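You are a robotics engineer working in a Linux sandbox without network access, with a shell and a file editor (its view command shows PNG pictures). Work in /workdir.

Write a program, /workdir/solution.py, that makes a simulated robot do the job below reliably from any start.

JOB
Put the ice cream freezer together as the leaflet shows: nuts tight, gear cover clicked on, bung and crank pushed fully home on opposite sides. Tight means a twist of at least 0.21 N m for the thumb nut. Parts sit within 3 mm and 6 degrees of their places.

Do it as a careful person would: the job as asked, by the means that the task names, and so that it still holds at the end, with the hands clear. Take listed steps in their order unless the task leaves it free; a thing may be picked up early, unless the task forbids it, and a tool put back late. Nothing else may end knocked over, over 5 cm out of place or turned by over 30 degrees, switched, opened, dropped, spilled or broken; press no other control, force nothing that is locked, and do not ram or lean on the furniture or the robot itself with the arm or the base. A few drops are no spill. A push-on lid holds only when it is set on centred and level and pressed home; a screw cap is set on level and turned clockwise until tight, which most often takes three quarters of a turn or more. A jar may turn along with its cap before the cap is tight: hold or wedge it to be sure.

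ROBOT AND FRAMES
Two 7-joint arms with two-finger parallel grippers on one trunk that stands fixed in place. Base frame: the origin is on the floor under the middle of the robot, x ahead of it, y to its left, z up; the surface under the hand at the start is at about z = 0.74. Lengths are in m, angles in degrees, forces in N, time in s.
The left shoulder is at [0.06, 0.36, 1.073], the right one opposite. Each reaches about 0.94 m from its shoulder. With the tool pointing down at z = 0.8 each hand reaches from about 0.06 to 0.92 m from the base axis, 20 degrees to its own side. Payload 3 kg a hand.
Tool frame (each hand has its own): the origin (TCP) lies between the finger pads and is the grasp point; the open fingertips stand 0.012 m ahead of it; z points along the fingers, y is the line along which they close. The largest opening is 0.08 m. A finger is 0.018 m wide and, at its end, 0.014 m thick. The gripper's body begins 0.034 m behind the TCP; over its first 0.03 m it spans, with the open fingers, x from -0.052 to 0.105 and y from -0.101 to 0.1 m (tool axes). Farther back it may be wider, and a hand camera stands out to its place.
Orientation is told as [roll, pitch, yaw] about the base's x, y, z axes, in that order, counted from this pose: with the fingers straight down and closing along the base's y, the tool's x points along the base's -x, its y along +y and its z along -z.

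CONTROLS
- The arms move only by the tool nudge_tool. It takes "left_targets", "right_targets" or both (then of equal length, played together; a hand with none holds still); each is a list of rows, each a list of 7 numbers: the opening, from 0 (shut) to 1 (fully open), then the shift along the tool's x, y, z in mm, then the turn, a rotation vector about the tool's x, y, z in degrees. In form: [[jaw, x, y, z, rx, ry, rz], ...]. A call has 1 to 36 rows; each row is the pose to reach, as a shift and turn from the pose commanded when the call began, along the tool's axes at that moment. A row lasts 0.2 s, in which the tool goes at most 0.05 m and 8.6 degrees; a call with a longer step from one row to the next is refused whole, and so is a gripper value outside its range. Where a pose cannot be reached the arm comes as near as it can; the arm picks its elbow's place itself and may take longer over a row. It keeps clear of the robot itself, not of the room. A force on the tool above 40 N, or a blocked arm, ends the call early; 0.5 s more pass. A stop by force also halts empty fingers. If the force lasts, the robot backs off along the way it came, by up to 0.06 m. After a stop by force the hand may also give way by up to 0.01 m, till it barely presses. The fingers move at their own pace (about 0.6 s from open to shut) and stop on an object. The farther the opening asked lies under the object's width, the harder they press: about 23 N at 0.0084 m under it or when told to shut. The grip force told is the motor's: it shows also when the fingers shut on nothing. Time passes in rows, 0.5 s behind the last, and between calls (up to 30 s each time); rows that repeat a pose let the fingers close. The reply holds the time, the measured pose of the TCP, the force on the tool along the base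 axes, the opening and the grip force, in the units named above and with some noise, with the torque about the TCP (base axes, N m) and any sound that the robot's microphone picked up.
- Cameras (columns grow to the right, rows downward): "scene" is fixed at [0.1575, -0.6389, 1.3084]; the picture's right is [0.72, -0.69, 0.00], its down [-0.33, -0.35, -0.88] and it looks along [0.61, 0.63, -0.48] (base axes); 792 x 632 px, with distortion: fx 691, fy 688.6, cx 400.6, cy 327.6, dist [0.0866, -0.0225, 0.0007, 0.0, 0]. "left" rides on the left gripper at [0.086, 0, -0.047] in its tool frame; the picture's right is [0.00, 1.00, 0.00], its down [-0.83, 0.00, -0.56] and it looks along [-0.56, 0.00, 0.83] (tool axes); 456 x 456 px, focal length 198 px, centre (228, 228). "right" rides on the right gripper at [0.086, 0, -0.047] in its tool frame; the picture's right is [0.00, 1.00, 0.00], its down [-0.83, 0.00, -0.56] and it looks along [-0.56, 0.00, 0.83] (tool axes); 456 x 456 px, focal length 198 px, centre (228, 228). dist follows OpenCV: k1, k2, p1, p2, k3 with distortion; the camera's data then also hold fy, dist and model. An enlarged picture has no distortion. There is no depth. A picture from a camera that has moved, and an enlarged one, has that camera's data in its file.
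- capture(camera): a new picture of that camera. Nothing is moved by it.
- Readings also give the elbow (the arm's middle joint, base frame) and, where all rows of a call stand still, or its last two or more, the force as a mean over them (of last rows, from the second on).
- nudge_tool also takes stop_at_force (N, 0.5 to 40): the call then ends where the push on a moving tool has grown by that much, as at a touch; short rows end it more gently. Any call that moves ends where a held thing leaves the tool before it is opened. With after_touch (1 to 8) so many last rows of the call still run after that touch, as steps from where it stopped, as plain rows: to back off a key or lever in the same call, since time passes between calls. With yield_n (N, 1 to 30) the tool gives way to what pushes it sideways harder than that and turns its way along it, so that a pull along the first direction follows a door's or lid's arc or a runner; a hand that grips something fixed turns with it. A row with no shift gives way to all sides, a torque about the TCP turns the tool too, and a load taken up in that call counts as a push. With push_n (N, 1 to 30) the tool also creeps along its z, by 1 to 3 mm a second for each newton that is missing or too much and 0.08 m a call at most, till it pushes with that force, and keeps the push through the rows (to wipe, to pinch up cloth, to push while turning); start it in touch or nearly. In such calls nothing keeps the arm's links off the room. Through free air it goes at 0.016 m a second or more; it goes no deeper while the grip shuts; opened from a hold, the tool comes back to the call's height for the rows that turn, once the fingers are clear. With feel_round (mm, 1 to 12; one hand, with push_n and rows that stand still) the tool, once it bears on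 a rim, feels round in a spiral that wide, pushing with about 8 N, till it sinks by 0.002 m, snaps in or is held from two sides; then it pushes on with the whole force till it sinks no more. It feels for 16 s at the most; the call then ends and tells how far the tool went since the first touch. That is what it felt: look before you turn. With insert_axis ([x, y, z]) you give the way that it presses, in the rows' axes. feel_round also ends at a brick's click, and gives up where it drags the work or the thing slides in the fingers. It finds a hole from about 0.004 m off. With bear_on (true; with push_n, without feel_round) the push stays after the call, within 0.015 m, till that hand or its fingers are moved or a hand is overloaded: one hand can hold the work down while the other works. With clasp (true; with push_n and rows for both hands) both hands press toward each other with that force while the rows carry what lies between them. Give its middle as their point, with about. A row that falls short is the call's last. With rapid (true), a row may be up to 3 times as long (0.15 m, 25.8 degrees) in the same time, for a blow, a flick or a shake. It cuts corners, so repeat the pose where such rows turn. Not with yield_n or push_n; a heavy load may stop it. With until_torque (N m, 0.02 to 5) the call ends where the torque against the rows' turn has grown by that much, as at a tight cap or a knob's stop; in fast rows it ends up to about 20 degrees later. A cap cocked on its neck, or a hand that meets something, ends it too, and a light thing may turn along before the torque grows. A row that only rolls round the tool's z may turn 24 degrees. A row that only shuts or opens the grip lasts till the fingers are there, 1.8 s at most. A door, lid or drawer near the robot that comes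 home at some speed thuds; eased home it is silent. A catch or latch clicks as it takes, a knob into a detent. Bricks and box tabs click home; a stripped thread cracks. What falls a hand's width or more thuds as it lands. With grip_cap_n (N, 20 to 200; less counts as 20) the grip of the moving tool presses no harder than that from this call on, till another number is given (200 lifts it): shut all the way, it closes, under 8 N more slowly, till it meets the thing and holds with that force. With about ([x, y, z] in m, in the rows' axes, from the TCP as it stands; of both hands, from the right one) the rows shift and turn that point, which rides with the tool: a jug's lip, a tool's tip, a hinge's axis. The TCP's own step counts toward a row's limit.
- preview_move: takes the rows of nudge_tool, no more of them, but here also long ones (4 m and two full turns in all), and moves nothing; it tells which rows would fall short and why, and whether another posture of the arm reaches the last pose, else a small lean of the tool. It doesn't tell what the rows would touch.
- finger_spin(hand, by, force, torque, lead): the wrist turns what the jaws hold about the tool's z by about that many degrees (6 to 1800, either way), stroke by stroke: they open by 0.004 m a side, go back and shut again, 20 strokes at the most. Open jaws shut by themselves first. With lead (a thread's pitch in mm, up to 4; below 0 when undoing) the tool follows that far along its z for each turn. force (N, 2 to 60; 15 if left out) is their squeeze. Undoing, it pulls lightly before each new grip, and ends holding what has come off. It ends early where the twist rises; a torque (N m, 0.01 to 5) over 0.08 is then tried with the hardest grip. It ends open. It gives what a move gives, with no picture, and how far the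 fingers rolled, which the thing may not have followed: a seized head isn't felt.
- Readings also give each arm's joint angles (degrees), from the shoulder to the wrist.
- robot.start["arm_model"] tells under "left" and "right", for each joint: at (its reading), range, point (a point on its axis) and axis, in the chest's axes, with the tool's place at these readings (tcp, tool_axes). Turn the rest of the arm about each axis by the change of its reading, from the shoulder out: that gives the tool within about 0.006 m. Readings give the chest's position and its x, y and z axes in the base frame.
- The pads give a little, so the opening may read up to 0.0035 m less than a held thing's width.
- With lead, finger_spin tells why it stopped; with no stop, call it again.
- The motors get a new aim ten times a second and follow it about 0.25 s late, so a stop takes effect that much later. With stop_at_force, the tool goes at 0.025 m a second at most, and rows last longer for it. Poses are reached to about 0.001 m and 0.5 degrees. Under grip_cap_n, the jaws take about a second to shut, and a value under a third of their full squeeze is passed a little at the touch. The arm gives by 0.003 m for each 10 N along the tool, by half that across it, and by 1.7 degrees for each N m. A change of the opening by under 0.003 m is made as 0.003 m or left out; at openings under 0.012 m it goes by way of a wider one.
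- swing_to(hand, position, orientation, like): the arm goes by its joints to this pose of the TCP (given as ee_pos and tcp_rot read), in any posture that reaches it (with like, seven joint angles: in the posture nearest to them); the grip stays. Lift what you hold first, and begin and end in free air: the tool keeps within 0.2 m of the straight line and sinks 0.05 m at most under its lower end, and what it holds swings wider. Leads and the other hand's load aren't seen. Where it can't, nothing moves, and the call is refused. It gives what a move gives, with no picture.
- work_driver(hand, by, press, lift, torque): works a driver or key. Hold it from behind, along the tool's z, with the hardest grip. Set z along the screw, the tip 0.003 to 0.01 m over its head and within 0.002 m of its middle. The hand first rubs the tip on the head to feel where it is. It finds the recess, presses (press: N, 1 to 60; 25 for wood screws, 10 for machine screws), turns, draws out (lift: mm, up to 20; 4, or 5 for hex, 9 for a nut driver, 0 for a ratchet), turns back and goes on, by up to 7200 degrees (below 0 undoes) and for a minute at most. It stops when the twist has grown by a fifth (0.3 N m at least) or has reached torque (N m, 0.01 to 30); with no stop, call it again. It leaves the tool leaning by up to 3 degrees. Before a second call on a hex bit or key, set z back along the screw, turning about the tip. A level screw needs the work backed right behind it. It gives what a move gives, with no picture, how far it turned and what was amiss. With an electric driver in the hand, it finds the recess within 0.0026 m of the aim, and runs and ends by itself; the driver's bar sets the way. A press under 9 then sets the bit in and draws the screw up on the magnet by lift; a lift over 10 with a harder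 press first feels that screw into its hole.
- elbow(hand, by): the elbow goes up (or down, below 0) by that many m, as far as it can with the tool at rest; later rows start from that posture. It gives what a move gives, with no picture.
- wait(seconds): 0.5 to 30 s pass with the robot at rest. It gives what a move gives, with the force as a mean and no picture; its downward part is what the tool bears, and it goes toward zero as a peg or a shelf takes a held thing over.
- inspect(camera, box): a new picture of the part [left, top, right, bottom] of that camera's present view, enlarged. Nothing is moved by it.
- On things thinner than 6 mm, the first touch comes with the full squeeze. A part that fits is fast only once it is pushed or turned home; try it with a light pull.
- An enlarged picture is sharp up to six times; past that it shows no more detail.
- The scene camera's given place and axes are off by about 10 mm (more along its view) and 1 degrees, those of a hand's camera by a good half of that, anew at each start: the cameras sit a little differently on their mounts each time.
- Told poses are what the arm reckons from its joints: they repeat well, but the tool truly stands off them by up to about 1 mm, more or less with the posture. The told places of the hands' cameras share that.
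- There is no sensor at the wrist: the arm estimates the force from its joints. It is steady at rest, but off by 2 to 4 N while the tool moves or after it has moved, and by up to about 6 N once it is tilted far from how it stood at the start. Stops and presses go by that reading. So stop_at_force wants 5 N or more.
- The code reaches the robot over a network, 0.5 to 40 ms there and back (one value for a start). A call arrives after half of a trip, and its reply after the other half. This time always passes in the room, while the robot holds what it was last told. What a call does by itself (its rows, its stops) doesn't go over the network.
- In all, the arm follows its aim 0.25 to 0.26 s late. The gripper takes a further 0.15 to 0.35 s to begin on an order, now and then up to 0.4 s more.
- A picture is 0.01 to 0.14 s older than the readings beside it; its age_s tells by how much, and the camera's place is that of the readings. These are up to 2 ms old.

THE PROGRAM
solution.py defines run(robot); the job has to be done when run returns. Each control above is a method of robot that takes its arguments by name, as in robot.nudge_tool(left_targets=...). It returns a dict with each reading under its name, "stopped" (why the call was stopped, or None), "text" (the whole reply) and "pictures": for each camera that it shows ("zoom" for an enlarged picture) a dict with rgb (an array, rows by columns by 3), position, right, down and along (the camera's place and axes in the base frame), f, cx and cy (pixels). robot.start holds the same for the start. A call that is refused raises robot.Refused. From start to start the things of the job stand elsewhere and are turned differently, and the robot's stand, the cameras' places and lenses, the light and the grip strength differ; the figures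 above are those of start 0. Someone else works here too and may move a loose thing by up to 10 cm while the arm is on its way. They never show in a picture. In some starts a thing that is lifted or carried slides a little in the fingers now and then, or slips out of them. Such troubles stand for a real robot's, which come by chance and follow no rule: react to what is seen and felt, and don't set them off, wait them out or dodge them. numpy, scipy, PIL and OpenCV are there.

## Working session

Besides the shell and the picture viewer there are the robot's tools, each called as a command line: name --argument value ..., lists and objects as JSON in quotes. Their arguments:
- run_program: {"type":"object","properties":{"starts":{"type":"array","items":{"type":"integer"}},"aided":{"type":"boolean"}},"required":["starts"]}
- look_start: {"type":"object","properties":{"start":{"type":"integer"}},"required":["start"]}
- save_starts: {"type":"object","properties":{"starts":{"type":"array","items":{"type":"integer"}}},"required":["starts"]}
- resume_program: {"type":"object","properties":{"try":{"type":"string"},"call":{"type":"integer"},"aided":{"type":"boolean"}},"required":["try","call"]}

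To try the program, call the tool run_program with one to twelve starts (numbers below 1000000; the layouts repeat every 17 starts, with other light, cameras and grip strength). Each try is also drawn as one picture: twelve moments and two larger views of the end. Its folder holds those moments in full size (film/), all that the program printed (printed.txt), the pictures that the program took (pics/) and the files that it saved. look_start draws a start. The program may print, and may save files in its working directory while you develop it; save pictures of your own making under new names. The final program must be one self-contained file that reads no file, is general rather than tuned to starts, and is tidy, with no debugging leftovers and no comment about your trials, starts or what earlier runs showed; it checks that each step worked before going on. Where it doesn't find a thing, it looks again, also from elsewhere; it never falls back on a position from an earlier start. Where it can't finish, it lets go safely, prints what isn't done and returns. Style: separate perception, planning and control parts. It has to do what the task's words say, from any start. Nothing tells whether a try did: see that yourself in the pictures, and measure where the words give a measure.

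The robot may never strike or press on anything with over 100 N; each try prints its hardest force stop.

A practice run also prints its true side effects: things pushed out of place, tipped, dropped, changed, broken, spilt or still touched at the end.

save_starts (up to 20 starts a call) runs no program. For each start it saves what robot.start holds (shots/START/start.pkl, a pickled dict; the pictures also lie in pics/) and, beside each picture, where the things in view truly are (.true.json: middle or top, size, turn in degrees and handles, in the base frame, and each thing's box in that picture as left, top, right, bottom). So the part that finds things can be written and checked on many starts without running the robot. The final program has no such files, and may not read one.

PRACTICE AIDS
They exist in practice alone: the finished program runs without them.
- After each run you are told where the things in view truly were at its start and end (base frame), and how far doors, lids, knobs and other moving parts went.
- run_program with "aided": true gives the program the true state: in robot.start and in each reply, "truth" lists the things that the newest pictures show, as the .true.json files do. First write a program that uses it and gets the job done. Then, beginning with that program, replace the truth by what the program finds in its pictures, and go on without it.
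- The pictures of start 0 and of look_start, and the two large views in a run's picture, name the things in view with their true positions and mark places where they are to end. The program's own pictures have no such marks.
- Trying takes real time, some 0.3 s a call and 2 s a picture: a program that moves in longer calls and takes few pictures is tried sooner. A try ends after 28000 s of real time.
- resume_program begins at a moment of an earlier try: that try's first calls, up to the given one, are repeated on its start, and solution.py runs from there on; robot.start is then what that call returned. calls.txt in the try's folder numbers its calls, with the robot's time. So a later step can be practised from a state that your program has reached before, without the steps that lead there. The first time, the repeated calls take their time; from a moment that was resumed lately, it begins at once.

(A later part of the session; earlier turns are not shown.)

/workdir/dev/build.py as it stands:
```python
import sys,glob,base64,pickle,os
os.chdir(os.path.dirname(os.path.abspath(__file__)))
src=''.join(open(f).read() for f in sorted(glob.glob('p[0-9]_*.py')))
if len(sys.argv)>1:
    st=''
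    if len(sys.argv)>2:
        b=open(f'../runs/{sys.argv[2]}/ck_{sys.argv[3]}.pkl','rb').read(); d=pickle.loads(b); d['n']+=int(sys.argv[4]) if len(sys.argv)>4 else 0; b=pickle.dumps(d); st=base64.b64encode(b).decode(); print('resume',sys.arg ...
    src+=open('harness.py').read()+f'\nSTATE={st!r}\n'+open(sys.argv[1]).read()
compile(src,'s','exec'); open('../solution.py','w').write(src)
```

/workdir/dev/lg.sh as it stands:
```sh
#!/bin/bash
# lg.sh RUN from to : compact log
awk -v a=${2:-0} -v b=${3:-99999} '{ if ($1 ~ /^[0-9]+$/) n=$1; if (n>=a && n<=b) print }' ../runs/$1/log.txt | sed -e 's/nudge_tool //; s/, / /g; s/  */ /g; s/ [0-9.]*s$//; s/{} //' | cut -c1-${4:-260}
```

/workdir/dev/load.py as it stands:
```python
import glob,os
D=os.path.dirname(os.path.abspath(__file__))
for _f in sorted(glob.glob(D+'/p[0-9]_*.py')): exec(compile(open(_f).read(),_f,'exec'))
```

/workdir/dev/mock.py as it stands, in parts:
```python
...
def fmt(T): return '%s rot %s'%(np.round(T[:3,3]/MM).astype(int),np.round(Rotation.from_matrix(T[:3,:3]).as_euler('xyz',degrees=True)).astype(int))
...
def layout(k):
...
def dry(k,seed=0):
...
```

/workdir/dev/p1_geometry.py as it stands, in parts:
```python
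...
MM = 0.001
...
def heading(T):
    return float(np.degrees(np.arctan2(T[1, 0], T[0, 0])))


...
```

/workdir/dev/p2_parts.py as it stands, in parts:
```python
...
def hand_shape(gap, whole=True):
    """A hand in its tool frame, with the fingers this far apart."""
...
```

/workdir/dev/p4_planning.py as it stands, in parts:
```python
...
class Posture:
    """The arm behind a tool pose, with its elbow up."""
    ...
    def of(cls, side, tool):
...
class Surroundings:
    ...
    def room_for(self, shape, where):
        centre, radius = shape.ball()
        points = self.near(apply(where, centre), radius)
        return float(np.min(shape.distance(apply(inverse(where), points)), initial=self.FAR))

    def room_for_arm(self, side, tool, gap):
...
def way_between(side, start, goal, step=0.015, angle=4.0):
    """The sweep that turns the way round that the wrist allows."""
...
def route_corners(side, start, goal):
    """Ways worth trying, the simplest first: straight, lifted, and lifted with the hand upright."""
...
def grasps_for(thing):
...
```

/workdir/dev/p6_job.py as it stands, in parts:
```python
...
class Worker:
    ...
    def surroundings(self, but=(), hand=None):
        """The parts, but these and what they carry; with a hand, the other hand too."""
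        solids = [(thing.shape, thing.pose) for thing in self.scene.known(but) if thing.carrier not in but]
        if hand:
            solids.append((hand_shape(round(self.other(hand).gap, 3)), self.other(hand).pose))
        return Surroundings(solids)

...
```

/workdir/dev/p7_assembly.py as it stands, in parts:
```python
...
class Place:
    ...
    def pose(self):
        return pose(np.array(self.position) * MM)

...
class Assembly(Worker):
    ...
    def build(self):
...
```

```bash
cd /workdir/dev; export OMP_NUM_THREADS=1; cat > t6.py <<'E'
import mock; from mock import *
for k in range(17):
    L=layout(k); print(k,' '.join('%s(%d,%d%s)'%(n.replace(' nut',''),T[0,3]/MM,T[1,3]/MM,',%d'%heading(T) if n in('tub','bung','frame','crank','dasher') else '') for n,T in L.items() if n not in('block','leaflet')))
E
python3 t6.py; cat > t7.py <<'E'
import mock,sys; from mock import *
def why(side,tool,gap,S):
    p=Posture.of(side,tool); hand=hand_shape(round(gap,3))
    return '%s slack %.0f sw %.0f bend %.0f roll %.0f room %.1f hand %.1f'%(fmt(tool),p.slack/MM,p.swivel,p.bend,p.roll,S.room_for_arm(side,tool,gap)/MM,S.room_for(hand,tool)/MM)
o=mock.plan_route
def pr(side,start,goal,gap,load,S):
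    r=o(side,start,goal,gap,load,S)
    if r is None:
        print('start',why(side,start,gap,S)); print('goal',why(side,goal,gap,S))
        for c in list(route_corners(side,start,goal))[::3]:
            T=[t for a,b in zip(c,c[1:]) for t in way_between(side,a,b)]; P=[Posture.of(side,t) for t in T]
            print(len(c),round(c[1][2,3],2),'slack %.0f bend %.0f roll %.0f sw %.0f room %.0f'%(min(p.slack for p in P)/MM,min(p.bend for p in P),max(abs(p.roll) for p in P),max(abs(p.swivel) for p in P),min(S.room_for_arm(side,t,gap) for t in T)/MM))
    return r
mock.plan_route=pr
for a in sys.argv[1:]:
    dry(int(a)); J=mock.J; t=J.scene[J.to_do[0]]; S=J.surroundings([t])
    if t.name in('bung','dasher'):
        for g in grasps_for(t): print(why('left',t.pose@g.tool,g.opening,S))
E
python3 t7.py 0 7 2 6
```

```text
0 crank(559,-252,-83) cover(788,-272) frame(753,-87,-95) tub(770,104,-94) first(595,122) second(577,187) bung(583,291,-81) can(815,296) lid(674,299) dasher(861,423,-85) gear(661,439)
1 cover(838,-323) crank(640,-284,-68) frame(742,-88,-82) first(584,31) tub(805,106,-84) second(595,160) bung(592,221,-92) can(800,302) lid(666,331) dasher(790,429,-96) gear(587,436)
2 cover(852,-310) crank(688,-242,-95) frame(759,-111,-91) first(643,32) tub(811,89,-97) second(562,184) bung(637,233,-115) can(772,303) lid(610,335) dasher(796,458,-129) gear(659,486)
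3 cover(867,-292) crank(632,-226,-114) frame(775,-113,-89) first(560,-7) second(554,76) tub(775,90,-111) bung(596,151,-85) can(799,300) lid(629,340) dasher(789,439,-63) gear(621,470)
4 cover(921,-296) crank(688,-246,-100) frame(808,-91,-92) first(566,65) tub(770,111,-82) second(579,151) bung(598,236,-123) can(821,306) lid(671,331) dasher(837,444,-95) gear(700,478)
5 cover(843,-307) crank(618,-258,-65) frame(775,-113,-89) first(589,-25) tub(801,81,-81) second(567,171) bung(688,260,-119) can(832,298) lid(668,359) dasher(884,461,-87) gear(699,482)
6 cover(846,-301) crank(573,-122,-92) frame(775,-113,-89) first(593,8) tub(765,89,-103) second(565,124) bung(598,290,-99) can(815,300) lid(681,300) gear(620,436) dasher(910,447,-118)
7 cover(788,-313) crank(597,-254,-94) frame(826,-92,-92) first(576,-15) tub(771,97,-85) second(557,179) bung(594,246,-81) can(820,286) lid(690,303) dasher(909,438,-80) gear(671,443)
8 crank(646,-251,-108) cover(842,-271) frame(766,-84,-95) first(555,80) tub(750,120,-88) second(566,135) bung(586,189,-66) can(814,307) lid(612,324) dasher(755,465,-71) gear(615,467)
9 cover(839,-300) crank(664,-231,-63) frame(775,-113,-89) tub(805,84,-97) first(614,124) second(558,128) bung(561,250,-100) can(950,278) dasher(778,322,-83) lid(649,325) gear(569,434)
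10 crank(697,-283,-122) cover(882,-268) frame(748,-100,-89) first(575,62) tub(793,98,-75) bung(614,133,-72) second(579,184) can(801,306) lid(678,329) gear(566,420) dasher(784,478,-116)
11 cover(854,-298) crank(671,-196,-113) frame(765,-102,-87) tub(751,84,-84) first(577,106) second(681,245) bung(559,254,-92) can(775,306) lid(631,356) dasher(791,455,-116) gear(631,467)
12 cover(822,-313) crank(643,-131,-103) frame(775,-113,-89) tub(787,64,-85) first(590,77) second(620,128) bung(643,228,-100) can(792,278) lid(656,346) dasher(877,457,-81) gear(766,490)
13 cover(780,-322) crank(585,-255,-73) frame(671,-126,-98) first(577,2) tub(786,99,-79) second(605,116) bung(557,244,-108) can(802,298) lid(642,350) dasher(821,452,-75) gear(634,473)
14 cover(869,-308) crank(583,-235,-64) frame(775,-113,-89) first(611,53) tub(792,76,-102) second(568,148) bung(567,257,-78) can(817,277) lid(685,320) dasher(839,441,-96) gear(621,459)
15 crank(666,-309,-61) cover(857,-311) frame(791,-106,-89) first(594,50) tub(785,79,-85) second(624,139) bung(561,140,-66) can(847,308) lid(669,331) gear(651,435) dasher(863,454,-59)
16 crank(619,-291,-80) cover(898,-302) frame(735,-103,-91) tub(801,75,-95) first(605,84) second(606,140) bung(563,263,-68) can(817,307) lid(682,309) dasher(776,457,-74) gear(626,472)
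start [595 122 784] rot [180   0 151] slack 215 sw -0 bend 28 roll 40 room 13.0 hand 13.0
goal [ 610 -140  778] rot [180   0 151] slack 58 sw 0 bend 49 roll 58 room 34.3 hand 34.3
2 0.78 slack 58 bend 29 roll 58 sw 0 room 0
4 0.9 slack 58 bend 30 roll 58 sw 0 room 0
4 1.02 slack 47 bend 30 roll 58 sw 0 room 1
4 1.14 slack 16 bend 30 roll 58 sw 0 room 1
4 1.26 slack 16 bend 30 roll 58 sw 0 room 1
layout 0/0: FAIL Trouble('no clear way for the left hand') ['set_aside:197', 'g:59', 'set_down:165', 'travel:45'] calls 9 rows 54 pics 2 5s
    first/l (down 610,-140) !!no clear way for the left hand [fit>plan>bring_tub>set_aside>set_down>travel]
[581 304 756] rot [180 -40 -81] slack 243 sw 72 bend 42 roll 77 room 6.9 hand 6.9
[581 304 756] rot [180 -34 -81] slack 247 sw 68 bend 36 roll 82 room 6.8 hand 6.8
[582 300 755] rot [180   0  99] slack 268 sw 0 bend 19 roll -29 room 6.0 hand 6.0
[582 300 755] rot [180 -20  99] slack 237 sw -34 bend 35 roll 4 room 6.6 hand 6.6
[582 300 755] rot [180  20  99] slack 256 sw 53 bend 24 roll -81 room 5.9 hand 5.9
[582 300 755] rot [180 -35  99] slack 208 sw -43 bend 51 roll 13 room 5.1 hand 5.1
[582 300 755] rot [180   0 -81] slack 268 sw 0 bend 19 roll 151 room 6.0 hand 6.0
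[582 300 755] rot [180 -20 -81] slack 256 sw 53 bend 24 roll 99 room 5.9 hand 5.9
[582 300 755] rot [180  20 -81] slack 237 sw -34 bend 35 roll -176 room 5.3 hand 5.3
[582 300 755] rot [180 -35 -81] slack 246 sw 70 bend 37 roll 81 room 5.9 hand 5.9
start [557 179 784] rot [-180    0  129] slack 271 sw 0 bend 22 roll 14 room 6.2 hand 6.2
goal [598 126 975] rot [-180    0  135] slack 208 sw 0 bend 51 roll 24 room 27.6 hand 27.6
2 0.98 slack 208 bend 24 roll 24 sw 0 room 0
4 0.9 slack 208 bend 24 roll 24 sw 0 room 0
4 1.02 slack 196 bend 24 roll 24 sw 0 room 0
4 1.14 slack 148 bend 24 roll 24 sw 0 room 0
4 1.26 slack 81 bend 24 roll 24 sw 0 room 0
layout 7/0: FAIL Trouble('no clear way for the left hand') ['<lambda>:88', 'fit:111', 'insert:283', 'travel:45'] calls 180 rows 1021 pics 63 23s
    first/l (down 610,-120) tub/l bung/l tub/l can/l dasher/l lid/l frame/r first/r second/l !!no clear way for the left hand [fit>insert>travel]
layout 2/0: FAIL Trouble('no grasp serves for the bung') ['build:101', '<lambda>:88', 'fit:107', 'plan:239'] calls 59 rows 219 pics 14 38s
    first/l (down 610,-120) tub/l can/l (down 770,300) can/l (down 770,300) can/l (down 770,300) !!no grasp serves for the bung [fit>plan]
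[642 245 756] rot [ 180  -40 -115] slack 140 sw 43 bend 60 roll 81 room 0.0 hand 0.0
[642 245 756] rot [-180  -34 -115] slack 151 sw 40 bend 54 roll 84 room 0.0 hand 0.0
[641 241 755] rot [180   0  65] slack 203 sw 0 bend 26 roll -58 room 0.0 hand 0.0
[641 241 755] rot [180 -20  65] slack 199 sw -43 bend 30 roll -18 room 0.0 hand 0.0
[641 241 755] rot [180  20  65] slack 176 sw 30 bend 40 roll -87 room 0.0 hand 0.0
[641 241 755] rot [180 -35  65] slack 188 sw -61 bend 41 roll 0 room -16.9 hand 0.0
[641 241 755] rot [-180    0 -115] slack 203 sw 0 bend 26 roll 122 room 0.0 hand 0.0
[641 241 755] rot [-180  -20 -115] slack 176 sw 30 bend 40 roll 93 room 0.0 hand 0.0
[641 241 755] rot [-180   20 -115] slack 199 sw -43 bend 30 roll 162 room 0.0 hand 0.0
[641 241 755] rot [-180  -35 -115] slack 150 sw 41 bend 55 roll 83 room 0.0 hand 0.0
layout 6/0: FAIL Trouble('no grasp serves for the dasher') ['build:101', '<lambda>:88', 'fit:107', 'plan:239'] calls 140 rows 676 pics 40 41s
    first/r (down 710,-180) second/l (down 610,220) tub/l lid/l (down 690,300) bung/l tub/l can/l lid/l (down 690,300) lid/l (down 690,300) lid/l (down 690,300) !!no grasp serves for the dasher [fit>plan]
[910 447 927] rot [180   0  62] slack -49 sw -0 bend 82 roll -79 room 40.0 hand 40.0
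[910 447 927] rot [180  10  62] slack -71 sw 8 bend 89 roll -81 room 40.0 hand 40.0
[910 447 927] rot [180  20  62] slack -93 sw 16 bend 95 roll -83 room 40.0 hand 40.0
[910 447 927] rot [180  30  62] slack -116 sw 23 bend 101 roll -84 room 40.0 hand 40.0
[910 447 927] rot [-180    0  152] slack -49 sw -0 bend 82 roll 11 room 40.0 hand 40.0
[910 447 927] rot [-180   10  152] slack -20 sw 6 bend 73 roll 9 room 40.0 hand 40.0
[910 447 927] rot [-180   20  152] slack 7 sw 14 bend 57 roll 3 room 40.0 hand 40.0
[910 447 927] rot [-180   30  152] slack 28 sw 26 bend 42 roll -7 room 40.0 hand 40.0
[910 447 927] rot [-180    0 -118] slack -49 sw -0 bend 82 roll 101 room 40.0 hand 40.0
[910 447 927] rot [-180   10 -118] slack -30 sw -9 bend 77 roll 105 room 40.0 hand 40.0
[910 447 927] rot [-180   20 -118] slack -12 sw -18 bend 71 roll 109 room 40.0 hand 40.0
[910 447 927] rot [-180   30 -118] slack 3 sw -29 bend 63 roll 117 room 40.0 hand 40.0
[910 447 927] rot [180   0 -28] slack -49 sw -0 bend 82 roll -169 room 40.0 hand 40.0
[910 447 927] rot [180  10 -28] slack -81 sw -5 bend 91 roll -167 room 40.0 hand 40.0
[910 447 927] rot [180  20 -28] slack -114 sw -10 bend 100 roll -166 room 40.0 hand 40.0
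[910 447 927] rot [180  30 -28] slack -146 sw -15 bend 109 roll -166 room 40.0 hand 40.0
```

```bash
cd /workdir/dev; cat > x.py <<'E'
def experiment(j):
    j.build()
E
python3 build.py x.py
```

```text
(no output)
```

run_program --starts '[37,38,39,42]' --aided true

```text
start 37: the program ran to its end; ended at 737 s after 460 calls; force stops 0; side effects: none; picture: runs/031_start37/film.png
truly, at the start (base frame, m): wooden freezer tub middle [0.774, 0.088, 0.839], turned -111.0 degrees; cream can middle [0.799, 0.3, 0.81], turned -89.0 degrees; dasher middle [0.789, 0.439, 0.841], turned -63.0 degrees; can lid middle [0.629, 0.34, 0.754], turned -104.0 degrees; gear frame middle [0.775, -0.149, 0.755], turned -90.0 degrees; drive gear middle [0.621, 0.471, 0.751], turned -99.0 degrees; freezer crank middle [0.654, -0.267, 0.752], turned -114.0 degrees; wooden bung middle [0.596, 0.151, 0.75], turned -85.0 degrees; gear cover middle [0.867, -0.292, 0.761], turned -9.0 degrees; thumb nut middle [0.554, 0.076, 0.747], turned 2.0 degrees; thumb nut middle [0.56, -0.007, 0.747], turned -6.0 degrees
truly, at the end (base frame, m): wooden freezer tub middle [0.677, 0.058, 0.839], turned -134.0 degrees; cream can middle [0.68, 0.059, 0.824], turned -102.0 degrees; can lid middle [0.679, 0.06, 0.9], turned -96.0 degrees; gear frame middle [0.654, 0.036, 0.933], turned -134.0 degrees; freezer crank middle [0.585, -0.034, 0.903], turned -134.0 degrees; wooden bung middle [0.756, 0.138, 0.845], turned -134.0 degrees; gear cover middle [0.678, 0.06, 0.956], turned -9.0 degrees; thumb nut middle [0.605, 0.133, 0.935], turned 1.0 degrees; thumb nut middle [0.753, -0.013, 0.935], turned -6.0 degrees
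30 ['bung'] the bung is not where it should be
ALL DONE

start 38: the program ran to its end; ended at 1078 s after 645 calls; force stops 0; side effects: ic crank on the floor; picture: runs/031_start38/film.png
truly, at the start (base frame, m): wooden freezer tub middle [0.771, 0.109, 0.839], turned -82.0 degrees; cream can middle [0.822, 0.306, 0.81], turned -95.0 degrees; dasher middle [0.837, 0.444, 0.841], turned -95.0 degrees; can lid middle [0.671, 0.331, 0.754], turned -94.0 degrees; gear frame middle [0.807, -0.126, 0.755], turned -92.0 degrees; drive gear middle [0.701, 0.479, 0.751], turned -73.0 degrees; freezer crank middle [0.719, -0.28, 0.752], turned -100.0 degrees; wooden bung middle [0.598, 0.237, 0.75], turned -123.0 degrees; gear cover middle [0.921, -0.296, 0.761], turned -22.0 degrees; thumb nut middle [0.579, 0.151, 0.747], turned 18.0 degrees; thumb nut middle [0.567, 0.065, 0.747], turned 16.0 degrees
truly, at the end (base frame, m): wooden freezer tub middle [0.687, 0.053, 0.839], turned -139.0 degrees; cream can middle [0.688, 0.055, 0.824], turned -113.0 degrees; can lid middle [0.689, 0.055, 0.9], turned -96.0 degrees; gear frame middle [0.662, 0.032, 0.933], turned -139.0 degrees; freezer crank middle [0.705, 0.021, 0.012], turned 23.0 degrees; wooden bung middle [0.771, 0.127, 0.845], turned -139.0 degrees; gear cover middle [0.687, 0.055, 0.956], turned -25.0 degrees; thumb nut middle [0.62, 0.133, 0.935], turned -3.0 degrees; thumb nut middle [0.758, -0.023, 0.935], turned 40.0 degrees
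281 ['first nut'] the first nut is not where it should be
318 ['second nut'] the second nut is not where it should be
333 ['second nut'] the second nut is not where it should be
503 ['crank'] the crank could not be pressed home
526 ['crank'] the crank is not where it should be
545 ['crank'] the crank was not found
565 ['crank'] the crank was not found
585 ['crank'] the crank was not found
604 ['crank'] the crank was not found
623 ['crank'] the crank was not found
642 ['crank'] the crank was not found
STOP 642 Trouble('the crank was not found') ['build:1826', 'persist:1711', 'g:2173', 'fit:1831', 'find_lost:1870', 'search:1604']

start 39: the program ran to its end; ended at 952 s after 582 calls; force stops 1, the hardest at 40 N; side effects: none; picture: runs/031_start39/film.png
truly, at the start (base frame, m): wooden freezer tub middle [0.802, 0.079, 0.839], turned -81.0 degrees; cream can middle [0.832, 0.298, 0.81], turned -65.0 degrees; dasher middle [0.884, 0.461, 0.841], turned -87.0 degrees; can lid middle [0.668, 0.359, 0.754], turned -102.0 degrees; gear frame middle [0.775, -0.149, 0.755], turned -90.0 degrees; drive gear middle [0.7, 0.482, 0.751], turned -89.0 degrees; freezer crank middle [0.663, -0.269, 0.752], turned -65.0 degrees; wooden bung middle [0.689, 0.26, 0.75], turned -119.0 degrees; gear cover middle [0.843, -0.307, 0.761], turned 7.0 degrees; thumb nut middle [0.568, 0.171, 0.747], turned -16.0 degrees; thumb nut middle [0.589, -0.025, 0.747], turned -21.0 degrees
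truly, at the end (base frame, m): wooden freezer tub middle [0.674, 0.045, 0.839], turned -138.0 degrees; can lid middle [0.676, 0.048, 0.9], turned -104.0 degrees; gear frame middle [0.651, 0.025, 0.933], turned -138.0 degrees; freezer crank middle [0.663, -0.269, 0.752], turned -65.0 degrees; wooden bung middle [0.759, 0.12, 0.845], turned -138.0 degrees; gear cover middle [0.676, 0.048, 0.956], turned 4.0 degrees; thumb nut middle [0.608, 0.125, 0.936], turned -121.0 degrees; thumb nut middle [0.746, -0.03, 0.935], turned -28.0 degrees
308 ['first nut'] the first nut is not where it should be
440 ['gear'] the gear does not go in
500 ['cover'] the cover is not home
512 ['cover'] the cover is not home
524 ['cover'] the cover is not home
535 ['cover'] the cover is not home
546 ['cover'] the cover is not home
557 ['cover'] the cover is not home
568 ['cover'] the cover is not home
579 ['cover'] the cover is not home
STOP 579 Trouble('the cover is not home') ['build:1826', 'persist:1711', 'g:2173', 'fit:1840', 'verify:2106']

start 42: the program ran to its end; ended at 795 s after 481 calls; force stops 0; side effects: none; picture: runs/031_start42/film.png
truly, at the start (base frame, m): wooden freezer tub middle [0.751, 0.118, 0.839], turned -88.0 degrees; cream can middle [0.815, 0.307, 0.81], turned -95.0 degrees; dasher middle [0.755, 0.465, 0.841], turned -71.0 degrees; can lid middle [0.612, 0.324, 0.754], turned -88.0 degrees; gear frame middle [0.763, -0.119, 0.755], turned -95.0 degrees; drive gear middle [0.615, 0.467, 0.751], turned -78.0 degrees; freezer crank middle [0.672, -0.289, 0.752], turned -108.0 degrees; wooden bung middle [0.586, 0.189, 0.75], turned -67.0 degrees; gear cover middle [0.842, -0.271, 0.761], turned 15.0 degrees; thumb nut middle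 [0.567, 0.135, 0.747], turned 17.0 degrees; thumb nut middle [0.555, 0.08, 0.747], turned 3.0 degrees; dasher block middle [0.755, 0.465, 0.751], turned -71.0 degrees
truly, at the end (base frame, m): wooden freezer tub middle [0.665, 0.047, 0.839], turned -136.0 degrees; cream can middle [0.667, 0.048, 0.824], turned -96.0 degrees; dasher middle [0.667, 0.048, 0.855], turned -136.0 degrees; can lid middle [0.667, 0.048, 0.9], turned -91.0 degrees; gear frame middle [0.643, 0.025, 0.933], turned -136.0 degrees; drive gear middle [0.615, 0.467, 0.751], turned -78.0 degrees; freezer crank middle [0.672, -0.289, 0.752], turned -108.0 degrees; wooden bung middle [0.747, 0.125, 0.845], turned -136.0 degrees; gear cover middle [0.842, -0.271, 0.761], turned 15.0 degrees; thumb nut middle [0.67, 0.259, 0.747], turned -43.0 degrees; thumb nut middle [0.739, -0.026, 0.935], turned 29.0 degrees
101 ['bung'] the bung is not where it should be
312 ['second nut'] the second nut is not where it should be
326 ['second nut'] the second nut is not where it should be
340 ['second nut'] the second nut is not where it should be
354 ['second nut'] the second nut is not where it should be
370 ['second nut'] the second nut is not where it should be
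386 ['second nut'] the second nut is not where it should be
402 ['second nut'] the second nut is not where it should be
477 ['second nut'] no grasp serves for the second nut
STOP 477 Trouble('no grasp serves for the second nut') ['build:1826', 'persist:1711', 'g:2173', 'fit:1832', 'plan:1964']
```

```bash
cd /workdir/dev; for s in 37 38 39 42; do echo "=== $s"; ./lg.sh 031_start$s 0 9999 200 | grep -E 'TROUBLE|DONE|FEEL|release|real s|heard|twists' | grep -v '^[0-9].*heard: snap' | head -60; done
```

```text
=== 37
## [30] TROUBLE the bung is not where it should be ['bring_tub' 'set_aside' 'pick_up' 'grip' 'lose']
## [102] release bung [-4.8 1.1 0.2] rot [0. 0.3 1. ]
## [117] DONE bung [-109.4 -1.3 95.1] rot [ 0. 0.3 -0.2] short -0.6 clicks 0
## [146] release can [ 0.2 0.9 -0. ] rot [ -0.3 0.1 120. ]
## [152] DONE can [ 0.2 0.6 14.2] rot [ -0.3 0.1 120. ] short 0.2 clicks 0
## [168] release dasher [ 0.3 0. -0.7] rot [ -0.1 0.1 -179.8]
## [174] DONE dasher [ 0.3 1.4 17.5] rot [ -0.1 0.1 179.9] short -0.5 clicks 0
## [190] release lid [-0.1 0.1 4.9] rot [ -0.2 0.2 -45.1]
## [202] DONE lid [ -0.1 0.5 145.8] rot [ -0.2 0.2 134.4] short -0.2 clicks 0
## [222] release frame [0.5 0.2 0.1] rot [-0.2 -0. -0.2]
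## [228] DONE frame [ 0.5 0.1 178.1] rot [-0.2 -0. -0.1] short 0.1 clicks 0
## [247] release first nut [-0. -0.7 5.1] rot [ -0. 0.1 149.7]
## [289] twists [0.61 0.27 0.39 0.5 0.37 0.34 0.19 0.01 0.02] True
## [295] DONE first nut [ 0.2 105.3 186.7] rot [ -0. 0.1 149.7] short -1.3 clicks 0
## [315] release second nut [ 0.3 -0.4 6.2] rot [ -0. -0.1 150.4]
## [357] twists [-0.06 0.49 0.42 0.39 0.23 0.04 0.12 0.55 0.34] True
## [363] DONE second nut [ -0.6 -103.6 188.1] rot [ -0. -0.1 150.4] short 0.1 clicks 0
## [381] FEEL gear [ 0.3 -0.2 21.6] rot [-0.3 0.1 -0. ]
## [383] release gear [0.6 0.3 0.6] rot [-0.1 -0.1 0.1]
## [389] DONE gear [ 0.1 2. 187.9] rot [ -0.1 -0.1 -179.3] short -0.1 clicks 0
## [405] release cover [-0.3 0.2 2. ] rot [ 0.3 -0. 134.9]
## [417] DONE cover [ 0.4 -0.2 196.6] rot [ 0.3 -0. 134.8] short 1.6 clicks 1
## [441] release crank [15.4 -0.3 0.5] rot [ 0.2 -0.1 -0.1]
## [456] DONE crank [106.2 -0.4 199.4] rot [ 0.2 -0.1 -0.2] short 0.0 clicks 1
## [460] real s 1135
=== 38
## [86] release bung [-5.1 1.2 -0.4] rot [0.4 0.5 0.2]
## [101] DONE bung [-110. 0.8 94.5] rot [0.4 0.5 1.9] short -0.0 clicks 0
## [130] release can [ 0.5 -0.1 -0.3] rot [ 0.1 -0.1 119.8]
## [136] DONE can [ 0.2 -0.6 14. ] rot [ 0.1 -0.1 119.8] short -0.0 clicks 0
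## [152] release dasher [-0.3 -0.7 -0.3] rot [ 0.2 -0.1 -179.9]
## [158] DONE dasher [ 0. -0.6 17.6] rot [ 0.2 -0.1 -179.4] short -0.4 clicks 0
## [174] release lid [0.3 0.5 4. ] rot [ 0.2 0.2 -44.8]
## [186] DONE lid [ 0.2 -1.2 146.1] rot [ 0.2 0.2 136.1] short 0.1 clicks 0
## [206] release frame [-0.5 -0.7 0.2] rot [ 0.2 -0. 0.2]
## [212] DONE frame [ -0.3 -0.8 178.2] rot [ 0.2 -0. 0.2] short 0.2 clicks 0
## [231] FEEL first nut [-0.2 -0.7 8.8] rot [ -0.2 -0. -165.3]
## [233] release first nut [5.4 7.2 4.6] rot [ -0.2 0.1 -166.5]
## [275] twists [ 0.43 0.58 0.52 0.34 0.29 -0. -0.09 0.24 0.53] True
## [281] TROUBLE the first nut is not where it should be ['_run_module_as_main' '_run_code' 'fit' 'verify' 'lose']
## [305] twists [ 0.37 0.28 0.27 0.11 -0.11 0.54 0.37 0.35 0.18] True
## [311] DONE first nut [ -2.8 102.2 186.3] rot [ 0. -0. 0.] short -1.7 clicks 0
## [318] TROUBLE the second nut is not where it should be ['fit' 'insert' 'pick_up' 'grip' 'lose']
## [333] TROUBLE the second nut is not where it should be ['fit' 'insert' 'pick_up' 'grip' 'lose']
## [360] release second nut [0.4 0.7 5.5] rot [ -0.4 0.2 134.8]
## [393] twists [-0.05 0.03 0.11 -0.05 0. -0.06 0.06 0.05 0.08] False
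## [411] twists [ 0.17 0.24 0.44 0.39 0.4 0.28 0.2 0.07 -0.07] True
## [417] DONE second nut [ -1.1 -103.9 187.8] rot [ -0.4 0.2 134.8] short -0.1 clicks 0
## [436] release gear [0.4 0.3 1. ] rot [-0. 0.1 0.2]
## [442] DONE gear [ -1.6 -1.2 188.1] rot [ -0. 0.1 179.2] short 0.1 clicks 0
## [458] release cover [-0.4 0.4 2. ] rot [ -0.2 0. 135. ]
## [470] DONE cover [ -0.6 -1. 194.8] rot [ -0.2 0. 135.5] short -0.2 clicks 1
## [494] release crank [16.1 0.2 0.8] rot [-0.4 -0.4 0.1]
496 right 2 [0.5 0.0 0.0 -15.0 0.0 0.0 0.0] -> [0.5867 -0.0583 0.9402] [91.1 -0.6 20.2] F [2.9 0.7 -0.9] gap 0.0379 0 t 787.6 heard: thud | hardest press of base trunk or arm so far: 46 N | stops so f
## [503] TROUBLE the crank could not be pressed home ['_run_module_as_main' '_run_code' 'fit' 'secure' 'press_home']
## [526] TROUBLE the crank is not where it should be ['_run_module_as_main' '_run_code' 'fit' 'verify' 'lose']
## [545] TROUBLE the crank was not found ['_run_module_as_main' '_run_code' 'fit' 'find_lost' 'search']
## [565] TROUBLE the crank was not found ['_run_module_as_main' '_run_code' 'fit' 'find_lost' 'search']
## [585] TROUBLE the crank was not found ['_run_module_as_main' '_run_code' 'fit' 'find_lost' 'search']
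## [604] TROUBLE the crank was not found ['_run_module_as_main' '_run_code' 'fit' 'find_lost' 'search']
## [623] TROUBLE the crank was not found ['_run_module_as_main' '_run_code' 'fit' 'find_lost' 'search']
## [642] TROUBLE the crank was not found ['_run_module_as_main' '_run_code' 'fit' 'find_lost' 'search']
 try: experiment(JOB); print('ALL DONE')
## [645] real s 1396
=== 39
## [101] FEEL bung [-15.6 1.5 1.2] rot [-0.3 0.6 0.6]
## [103] release bung [-1. 1.1 -2.8] rot [-0.1 0.6 0.6]
## [119] DONE bung [-110. -1.2 92.1] rot [-0.1 0.6 1.4] short -0.0 clicks 0
## [148] release can [-0.3 -0.6 -0.1] rot [ 0. 0.2 135.2]
## [154] DONE can [-0.4 -0.6 14.3] rot [ 0. 0.2 135.2] short 0.3 clicks 0
## [170] release dasher [-0.4 0.6 -0.2] rot [ 0.1 -0.1 -179.7]
## [176] DONE dasher [-0.8 -0.3 18.5] rot [ 0.1 -0.1 -179.8] short 0.5 clicks 0
## [192] release lid [-0.3 -0.1 3.5] rot [ 0.1 0.3 -45.4]
## [204] DONE lid [ -0.8 0.1 146.2] rot [ 0.1 0.3 134.5] short 0.2 clicks 0
## [224] release frame [0.4 0.3 0.3] rot [ 0.1 -0. -0.4]
## [230] DONE frame [ 0.3 0.4 178.2] rot [ 0.1 -0. -0.4] short 0.2 clicks 0
## [249] FEEL first nut [-0.4 0.1 9.8] rot [ -0.2 0.3 165. ]
## [251] release first nut [4.7 6.2 3.2] rot [ -0.4 -0.4 160.5]
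## [290] twists [0.17 0.09 0.15 0.15 0.12 0.06 0.16 0.12 0.13] False
## [302] twists [ 0.01 0.45 0.4 0.27 0.38 0.12 -0.09 0.5 0.58] True
## [308] TROUBLE the first nut is not where it should be ['_run_module_as_main' '_run_code' 'fit' 'verify' 'lose']
## [332] twists [0.31 0.27 0.21 0.05 0.02 0.46 0.42 0.52 0.47] True
## [338] DONE first nut [ 1.2 104. 186.8] rot [-0. 0. -0.] short -1.2 clicks 0
## [358] release second nut [0.4 0.3 5.7] rot [ -0. -0.2 150. ]
## [397] twists [0.18 0.3 0.3 0.25 0.19 0.13 0.19 0.12 0.11] True
## [403] DONE second nut [ -1.4 -103.8 189.3] rot [ -0. -0.2 150. ] short 1.3 clicks 0
## [421] FEEL gear [ 0.5 0.2 23.8] rot [ -0.2 0.1 -89.8]
## [429] FEEL gear [-0. -0.1 24.9] rot [ -0. -0.1 -89.9]
## [437] FEEL gear [ 0.3 0.1 24.3] rot [ 0.1 0.3 -90. ]
## [440] TROUBLE the gear does not go in ['_run_module_as_main' '_run_code' 'fit' 'insert']
## [466] release gear [-0.1 0.3 1. ] rot [ 0. -0. -0.1]
## [472] DONE gear [ 0.4 0.6 188.2] rot [ 0. -0. 102.2] short 0.2 clicks 0
## [488] release cover [ 0.2 -0.1 2.3] rot [ -0.1 0.3 135.1]
## [500] TROUBLE the cover is not home ['_run_module_as_main' '_run_code' 'fit' 'verify']
## [512] TROUBLE the cover is not home ['_run_module_as_main' '_run_code' 'fit' 'verify']
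## [524] TROUBLE the cover is not home ['_run_module_as_main' '_run_code' 'fit' 'verify']
## [535] TROUBLE the cover is not home ['_run_module_as_main' '_run_code' 'fit' 'verify']
## [546] TROUBLE the cover is not home ['_run_module_as_main' '_run_code' 'fit' 'verify']
## [557] TROUBLE the cover is not home ['_run_module_as_main' '_run_code' 'fit' 'verify']
## [568] TROUBLE the cover is not home ['_run_module_as_main' '_run_code' 'fit' 'verify']
## [579] TROUBLE the cover is not home ['_run_module_as_main' '_run_code' 'fit' 'verify']
 try: experiment(JOB); print('ALL DONE')
## [582] real s 1517
=== 42
## [86] release bung [-4.9 1.2 -0.2] rot [0.3 0.4 0.3]
## [101] TROUBLE the bung is not where it should be ['_run_module_as_main' '_run_code' 'fit' 'verify' 'lose']
## [125] DONE bung [-110.6 1. 95. ] rot [ 0. 0. -1.2] short 0.6 clicks 0
## [154] release can [0.8 0.1 0.1] rot [ -0.1 0.1 135.1]
## [160] DONE can [ 0.7 0.7 14.1] rot [ -0.1 0.1 135.1] short 0.1 clicks 0
## [176] release dasher [ 0.2 0.1 -0.8] rot [ 0. 0.2 179.9]
## [182] DONE dasher [ 1.2 1. 16.9] rot [ 0. 0.2 180. ] short -1.1 clicks 0
## [198] release lid [-0.6 -0.1 4.2] rot [ -0.1 0.4 -45.1]
## [210] DONE lid [ 0.9 1.2 145.3] rot [ -0.1 0.4 135.7] short -0.7 clicks 0
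## [230] release frame [-0.3 0.3 0.4] rot [-0. 0.2 -0.2]
## [236] DONE frame [ -0.4 0.4 178.2] rot [-0. 0.2 -0.2] short 0.2 clicks 0
## [255] FEEL first nut [-0.3 -0.5 9.2] rot [ 0.2 0. 179.8]
## [257] release first nut [-0.8 0.3 4.8] rot [ -0.3 -0.2 177. ]
## [299] twists [0.04 0.21 0.25 0.57 0.64 0.46 0.43 0.42 0.06] True
## [305] DONE first nut [ 1.9 103.4 184.4] rot [ -0.3 -0.2 177. ] short -3.6 clicks 0
## [312] TROUBLE the second nut is not where it should be ['fit' 'insert' 'pick_up' 'grip' 'lose']
## [326] TROUBLE the second nut is not where it should be ['fit' 'insert' 'pick_up' 'grip' 'lose']
## [340] TROUBLE the second nut is not where it should be ['fit' 'insert' 'pick_up' 'grip' 'lose']
## [354] TROUBLE the second nut is not where it should be ['fit' 'insert' 'pick_up' 'grip' 'lose']
## [370] TROUBLE the second nut is not where it should be ['fit' 'insert' 'pick_up' 'grip' 'lose']
## [386] TROUBLE the second nut is not where it should be ['fit' 'insert' 'pick_up' 'grip' 'lose']
## [402] TROUBLE the second nut is not where it should be ['fit' 'insert' 'pick_up' 'grip' 'lose']
## [477] TROUBLE no grasp serves for the second nut ['_run_module_as_main' '_run_code' 'fit' 'plan']
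 try: experiment(JOB); print('ALL DONE')
## [481] real s 943
```

```bash
cd /workdir/dev; ./lg.sh 031_start42 305 327 260; echo; ./lg.sh 031_start38 311 345 200 | grep -v '^[0-9]* .* 0.0 0.0 0.0 0.0 0.0 0.0\] ->.*XX' | head -50
```

```text
306 right 20 [0.8 535.1 191.5 -82.1 -2.1 4.5 50.1] -> [0.4173 -0.4996 1.1201] [0.0 4.8 24.9] F [-0.6 -1.4 -1.6] gap 0.0601 0 t 527.4
307 left 16 [0.6 -352.3 -111.4 265.5 -1.1 -5.1 19.8] -> [0.6687 0.2602 0.8243] [-0.1 -0.1 -44.8] F [0.1 0.1 -3.1] gap 0.0484 0 t 531.9
# agree second nut [0.96 0.93] [669.5 259.1 740. ] rot [ -0. 0. -60.] v106
309 left 2 [0.6 -1.3 -0.2 35.8 -0.1 0.1 0.2] -> [0.6689 0.2587 0.7882] [-0.1 0.0 -45.3] F [-0.4 -0.2 0.9] gap 0.0484 0 t 532.9
310 left 2 [0.6 -0.2 0.7 26.7 -0.1 -0.0 -0.3] {'stop_at_force': 10} -> [0.6746 0.2601 0.7755] [0.8 -1.0 -44.4] F [-1.6 0.5 0.7] gap 0.0484 0 t 534.6 stopped in row 2 (left hand): the arm was blocked (forearm on something outside) the left forearm leant on some
311 left 2 [0.6 -0.3 0.2 -15.0 0.0 0.0 0.0] -> [0.6751 0.2598 0.7898] [0.7 -0.9 -44.5] F [-1.2 0.1 0.0] gap 0.0484 0 t 535.7 the left forearm leant on something up to 11 N | hardest press of base trunk or arm so far: 43 N | stops so far: 1
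312 left 3 [0.6 -0.7 0.5 -45.0 0.0 0.0 0.0] -> [0.6747 0.2601 0.8342] [0.8 -0.9 -44.5] F [-1.0 0.4 -0.3] gap 0.0484 0 t 536.8 hardest press of base trunk or arm so far: 43 N | stops so far: 1
## [312] TROUBLE the second nut is not where it should be ['fit' 'insert' 'pick_up' 'grip' 'lose']
## [312] checkpoint recover_312
313 wait right 0 {'seconds': 1} -> [0.4182 -0.4988 1.1199] [-0.1 5.0 24.9] F [2.4 -0.4 -0.8] gap 0.0601 0 t 538.4 hardest press of base trunk or arm so far: 43 N | stops so far: 1
314 left 2 [0.8 0.0 0.0 0.0 0.0 0.0 0.0] -> [0.6747 0.26 0.8345] [0.7 -0.9 -44.5] F [-1.1 0.5 -0.3] gap 0.0605 0 t 539.5 hardest press of base trunk or arm so far: 43 N | stops so far: 1
315 left 7 [0.8 -2.6 2.0 -165.5 0.0 0.0 0.0] -> [0.675 0.2592 0.9991] [0.7 -0.9 -44.5] F [-2.2 -0.2 -2.2] gap 0.0605 0 t 542.2 hardest press of base trunk or arm so far: 43 N | stops so far: 1
316 right 2 [0.9 0.0 0.0 0.0 0.0 0.0 0.0] -> [0.4181 -0.4989 1.1199] [-0.1 5.0 24.9] F [1.4 0.1 -1.4] gap 0.0722 0 t 543.6 hardest press of base trunk or arm so far: 43 N | stops so far: 1
## [316] checkpoint secondnut_316
317 left 5 [0.8 37.3 20.0 -121.2 0.9 0.7 25.5] -> [0.6608 0.3003 1.1209] [-0.1 -0.1 -70.2] F [-1.0 -0.7 -1.0] gap 0.0605 0 t 545.1 hardest press of base trunk or arm so far: 43 N | stops so far: 1
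319 left 15 [0.8 -169.4 -61.8 1.3 9.9 6.3 -114.9] -> [0.6605 0.1197 1.1192] [0.4 10.1 45.3] F [-0.9 0.0 0.2] gap 0.0605 0 t 548.8 hardest press of base trunk or arm so far: 43 N | stops so far: 1
## [320] find second nut 2 [669.9 258.4 740. ] rot [-0. 0. 0.] [0.91 0.52]
## [320] grip second nut left [669.9 258.4 753.5] rot [-180. -0. 135.]
321 left 16 [0.6 -155.4 89.0 273.3 -7.6 -8.2 90.0] -> [0.6713 0.2584 0.8237] [0.0 -0.4 -44.9] F [0.2 0.0 1.4] gap 0.0484 0 t 553.0 hardest press of base trunk or arm so far: 43 N | stops so far: 1
# agree second nut [0.96 0.95] [669.7 259. 740. ] rot [ 0. -0. 0.] v109
323 left 2 [0.6 1.8 -0.7 35.2 0.0 0.4 0.1] -> [0.6697 0.2588 0.7879] [0.0 0.1 -44.9] F [-1.9 -1.9 -1.8] gap 0.0484 0 t 554.0 hardest press of base trunk or arm so far: 43 N | stops so far: 1
324 left 2 [0.6 0.1 0.1 26.4 -0.0 -0.1 0.1] {'stop_at_force': 10} -> [0.675 0.258 0.7731] [0.3 -0.8 -44.7] F [0.1 1.6 -0.1] gap 0.0484 0 t 555.7 stopped in row 2 (left hand): the arm was blocked (forearm on something outside) the left forearm leant on somethin
325 left 2 [0.6 -0.2 0.1 -15.0 0.0 0.0 0.0] -> [0.6738 0.2578 0.7868] [0.3 -0.6 -44.8] F [-1.5 -1.8 -1.2] gap 0.0484 0 t 556.6 the left forearm leant on something up to 6 N | hardest press of base trunk or arm so far: 43 N | stops so far: 2
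326 left 3 [0.6 -0.5 0.2 -45.0 0.0 0.0 0.0] -> [0.674 0.258 0.8319] [0.3 -0.6 -44.8] F [0.3 -1.0 0.2] gap 0.0484 0 t 557.8 hardest press of base trunk or arm so far: 43 N | stops so far: 2
## [326] TROUBLE the second nut is not where it should be ['fit' 'insert' 'pick_up' 'grip' 'lose']
## [326] checkpoint recover_326
327 wait right 0 {'seconds': 1} -> [0.4181 -0.4989 1.1199] [-0.1 5.0 24.9] F [0.1 -1.7 -1.5] gap 0.0722 0 t 559.3 hardest press of base trunk or arm so far: 43 N | stops so far: 2

312 right 20 [0.8 276.4 440.3 -194.8 10.8 20.6 80.0] -> [0.4194 -0.4993 1.1189] [-0.3 4.6 24.9] F [2.3 0.4 -2.6] gap 0.0603 0 t 499.1
313 left 17 [0.6 -378.2 -121.9 263.6 -0.9 -4.9 20.1] -> [0.6893 0.2397 0.8237] [0.1 0.1 -45.0] F [0.8 0.7 -1.0] gap 0.0478 0 t 503.1
# agree second nut [0.96 0.96] [689.8 239.5 740. ] rot [0. 0. 0.] v107
315 left 2 [0.6 -0.6 0.2 35.2 0.1 -0.1 -0.0] -> [0.6897 0.2399 0.7887] [0.2 0.0 -44.9] F [0.1 -0.3 -0.8] gap 0.0478 0 t 504.0
316 left 2 [0.6 -0.4 -0.3 27.2 0.2 -0.0 0.1] {'stop_at_force': 10} -> [0.6951 0.2378 0.7715] [0.1 -0.8 -44.9] F [-0.4 1.1 -1.0] gap 0.0478 0 t 505.8 stopped in row 2 (left hand): the arm was blocked (
317 left 2 [0.6 -0.2 0.0 -15.0 0.0 0.0 0.0] -> [0.6941 0.2379 0.7848] [0.1 -0.7 -44.9] F [1.2 0.4 -2.3] gap 0.0478 0 t 506.7 the left forearm leant on something up to 7 N | hardest press of base trunk
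318 left 3 [0.6 -0.5 0.1 -45.0 0.0 0.0 0.0] -> [0.6939 0.2381 0.8293] [0.1 -0.7 -44.9] F [0.6 0.5 -1.4] gap 0.0478 0 t 507.8 hardest press of base trunk or arm so far: 46 N | stops so far: 1
## [318] TROUBLE the second nut is not where it should be ['fit' 'insert' 'pick_up' 'grip' 'lose']
## [318] checkpoint recover_318
319 wait right 0 {'seconds': 1} -> [0.4194 -0.4993 1.1188] [-0.3 4.7 25.0] F [0.1 1.3 -2.4] gap 0.0603 0 t 509.3 hardest press of base trunk or arm so far: 46 N | stops so far: 1
320 left 2 [0.7 0.0 0.0 0.0 0.0 0.0 0.0] -> [0.6941 0.238 0.8297] [0.1 -0.7 -44.9] F [0.5 0.5 -1.3] gap 0.0598 0 t 510.6 hardest press of base trunk or arm so far: 46 N | stops so far: 1
321 left 7 [0.7 -2.1 0.3 -170.3 0.0 0.0 0.0] -> [0.6952 0.2383 1.0004] [0.1 -0.7 -44.9] F [1.2 -0.6 -1.7] gap 0.0598 0 t 512.5 hardest press of base trunk or arm so far: 46 N | stops so far: 1
322 right 2 [0.9 0.0 0.0 0.0 0.0 0.0 0.0] -> [0.4195 -0.4993 1.1188] [-0.3 4.7 25.0] F [0.4 1.2 -1.9] gap 0.0723 0 t 513.6 hardest press of base trunk or arm so far: 46 N | stops so far: 1
## [322] checkpoint secondnut_322
323 left 6 [0.7 66.9 19.1 -120.7 0.3 0.7 25.1] -> [0.6605 0.2999 1.1202] [-0.1 0.0 -70.2] F [0.5 -1.3 -1.3] gap 0.0598 0 t 515.4 hardest press of base trunk or arm so far: 46 N | stops so far: 1
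325 left 15 [0.7 -169.1 -61.4 0.3 10.0 6.3 -114.9] -> [0.6604 0.1193 1.1195] [0.1 9.9 45.4] F [1.4 1.1 -0.2] gap 0.0598 0 t 518.9 hardest press of base trunk or arm so far: 46 N | stops so far: 1
## [326] find second nut 2 [690. 239.6 740. ] rot [-0. 0. 0.] [0.91 0.84]
## [326] grip second nut left [690. 239.6 753.5] rot [-180. 0. 135.]
327 left 16 [0.6 -155.8 63.0 273.4 -7.7 -7.8 90.1] -> [0.6897 0.24 0.8228] [-0.2 -0.1 -45.3] F [1.3 0.3 0.0] gap 0.0478 0 t 523.0 hardest press of base trunk or arm so far: 46 N | stops so far: 1
# agree second nut [0.96 0.97] [689.9 239.4 740. ] rot [ 0. -0. 0.] v110
329 left 2 [0.6 -0.5 -0.2 34.3 -0.2 0.1 -0.3] -> [0.69 0.2389 0.7899] [0.2 0.0 -44.8] F [0.5 1.1 0.0] gap 0.0478 0 t 524.0 hardest press of base trunk or arm so far: 46 N | stops so far: 1
330 left 2 [0.6 0.4 0.2 28.4 0.2 -0.0 0.2] {'stop_at_force': 10} -> [0.6917 0.239 0.7665] [0.1 -0.1 -45.3] F [0.4 1.0 -1.5] gap 0.0478 0 t 525.6 the left forearm leant on something up to 35 N | hardes
331 left 1 [0.6 1.6 -1.0 13.0 0.1 0.1 -0.3] {'stop_at_force': 10} -> [0.6937 0.2392 0.7668] [0.3 -0.4 -45.3] F [0.2 0.8 -1.7] gap 0.0478 0 t 526.5 stopped in row 1 (left hand): the arm was blocked (fo
332 left 2 [0.6 -0.1 0.1 -15.0 0.0 0.0 0.0] -> [0.6937 0.2387 0.7809] [0.3 -0.4 -45.3] F [0.5 0.4 -1.5] gap 0.0478 0 t 527.4 the left forearm leant on something up to 8 N | hardest press of base trunk
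333 left 3 [0.6 -0.3 0.2 -45.0 0.0 0.0 0.0] -> [0.6928 0.2392 0.8254] [0.3 -0.4 -45.3] F [0.5 1.4 -1.3] gap 0.0478 0 t 528.5 hardest press of base trunk or arm so far: 46 N | stops so far: 2
## [333] TROUBLE the second nut is not where it should be ['fit' 'insert' 'pick_up' 'grip' 'lose']
## [333] checkpoint recover_333
334 wait right 0 {'seconds': 1} -> [0.4195 -0.4991 1.1188] [-0.3 4.7 25.0] F [-0.6 0.0 -1.8] gap 0.0723 0 t 530.0 hardest press of base trunk or arm so far: 46 N | stops so far: 2
335 left 2 [0.7 0.0 0.0 0.0 0.0 0.0 0.0] -> [0.693 0.2391 0.8253] [0.3 -0.4 -45.3] F [0.5 1.3 -1.2] gap 0.0598 0 t 531.3 hardest press of base trunk or arm so far: 46 N | stops so far: 2
336 left 7 [0.7 -1.2 0.9 -174.7 0.0 0.0 0.0] -> [0.6939 0.2387 1.0002] [0.3 -0.4 -45.3] F [0.5 0.3 -1.8] gap 0.0598 0 t 533.2 hardest press of base trunk or arm so far: 46 N | stops so far: 2
337 right 2 [1.0 0.0 0.0 0.0 0.0 0.0 0.0] -> [0.4194 -0.4991 1.1188] [-0.3 4.7 25.0] F [1.0 0.7 -0.6] gap 0.08 0 t 534.5 hardest press of base trunk or arm so far: 46 N | stops so far: 2
## [337] checkpoint secondnut_337
338 left 6 [0.7 66.7 19.5 -120.1 0.3 0.4 24.7] -> [0.6601 0.3004 1.12] [0.1 0.0 -69.9] F [-0.1 -0.1 -1.3] gap 0.0598 0 t 536.2 hardest press of base trunk or arm so far: 46 N | stops so far: 2
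340 left 15 [0.7 -169.4 -62.1 -0.1 10.1 6.5 -114.6] -> [0.6599 0.1198 1.1198] [0.5 10.2 45.3] F [1.6 0.5 0.2] gap 0.0598 0 t 539.8 hardest press of base trunk or arm so far: 46 N | stops so far: 2
## [341] find second nut 2 [690.1 239.9 740. ] rot [-0. 0. 0.] [0.91 0.81]
## [341] grip second nut left [690.1 239.9 753.5] rot [-180. 0. 135.]
342 left 16 [0.6 -157.4 60.6 273.3 -7.6 -8.4 90.0] -> [0.6922 0.2392 0.8237] [0.0 -0.3 -45.1] F [0.8 -0.7 -0.1] gap 0.0478 0 t 543.9 hardest press of base trunk or arm so far: 46 N | stops so far: 2
# agree second nut [0.96 0.96] [689.8 239.3 740. ] rot [0. 0. 0.] v113
344 left 2 [0.6 2.0 -1.6 35.2 -0.0 0.3 -0.1] -> [0.6898 0.239 0.7881] [0.0 -0.3 -45.1] F [1.1 0.4 -0.5] gap 0.0478 0 t 544.8 hardest press of base trunk or arm so far: 46 N | stops so far: 2
345 left 2 [0.6 0.4 0.2 26.6 -0.0 0.3 -0.1] {'stop_at_force': 10} -> [0.6895 0.2398 0.7613] [0.0 0.2 -45.1] F [0.6 0.9 -0.6] gap 0.0478 0 t 546.4 hardest press of base trunk or arm so far: 46 N | stop
```

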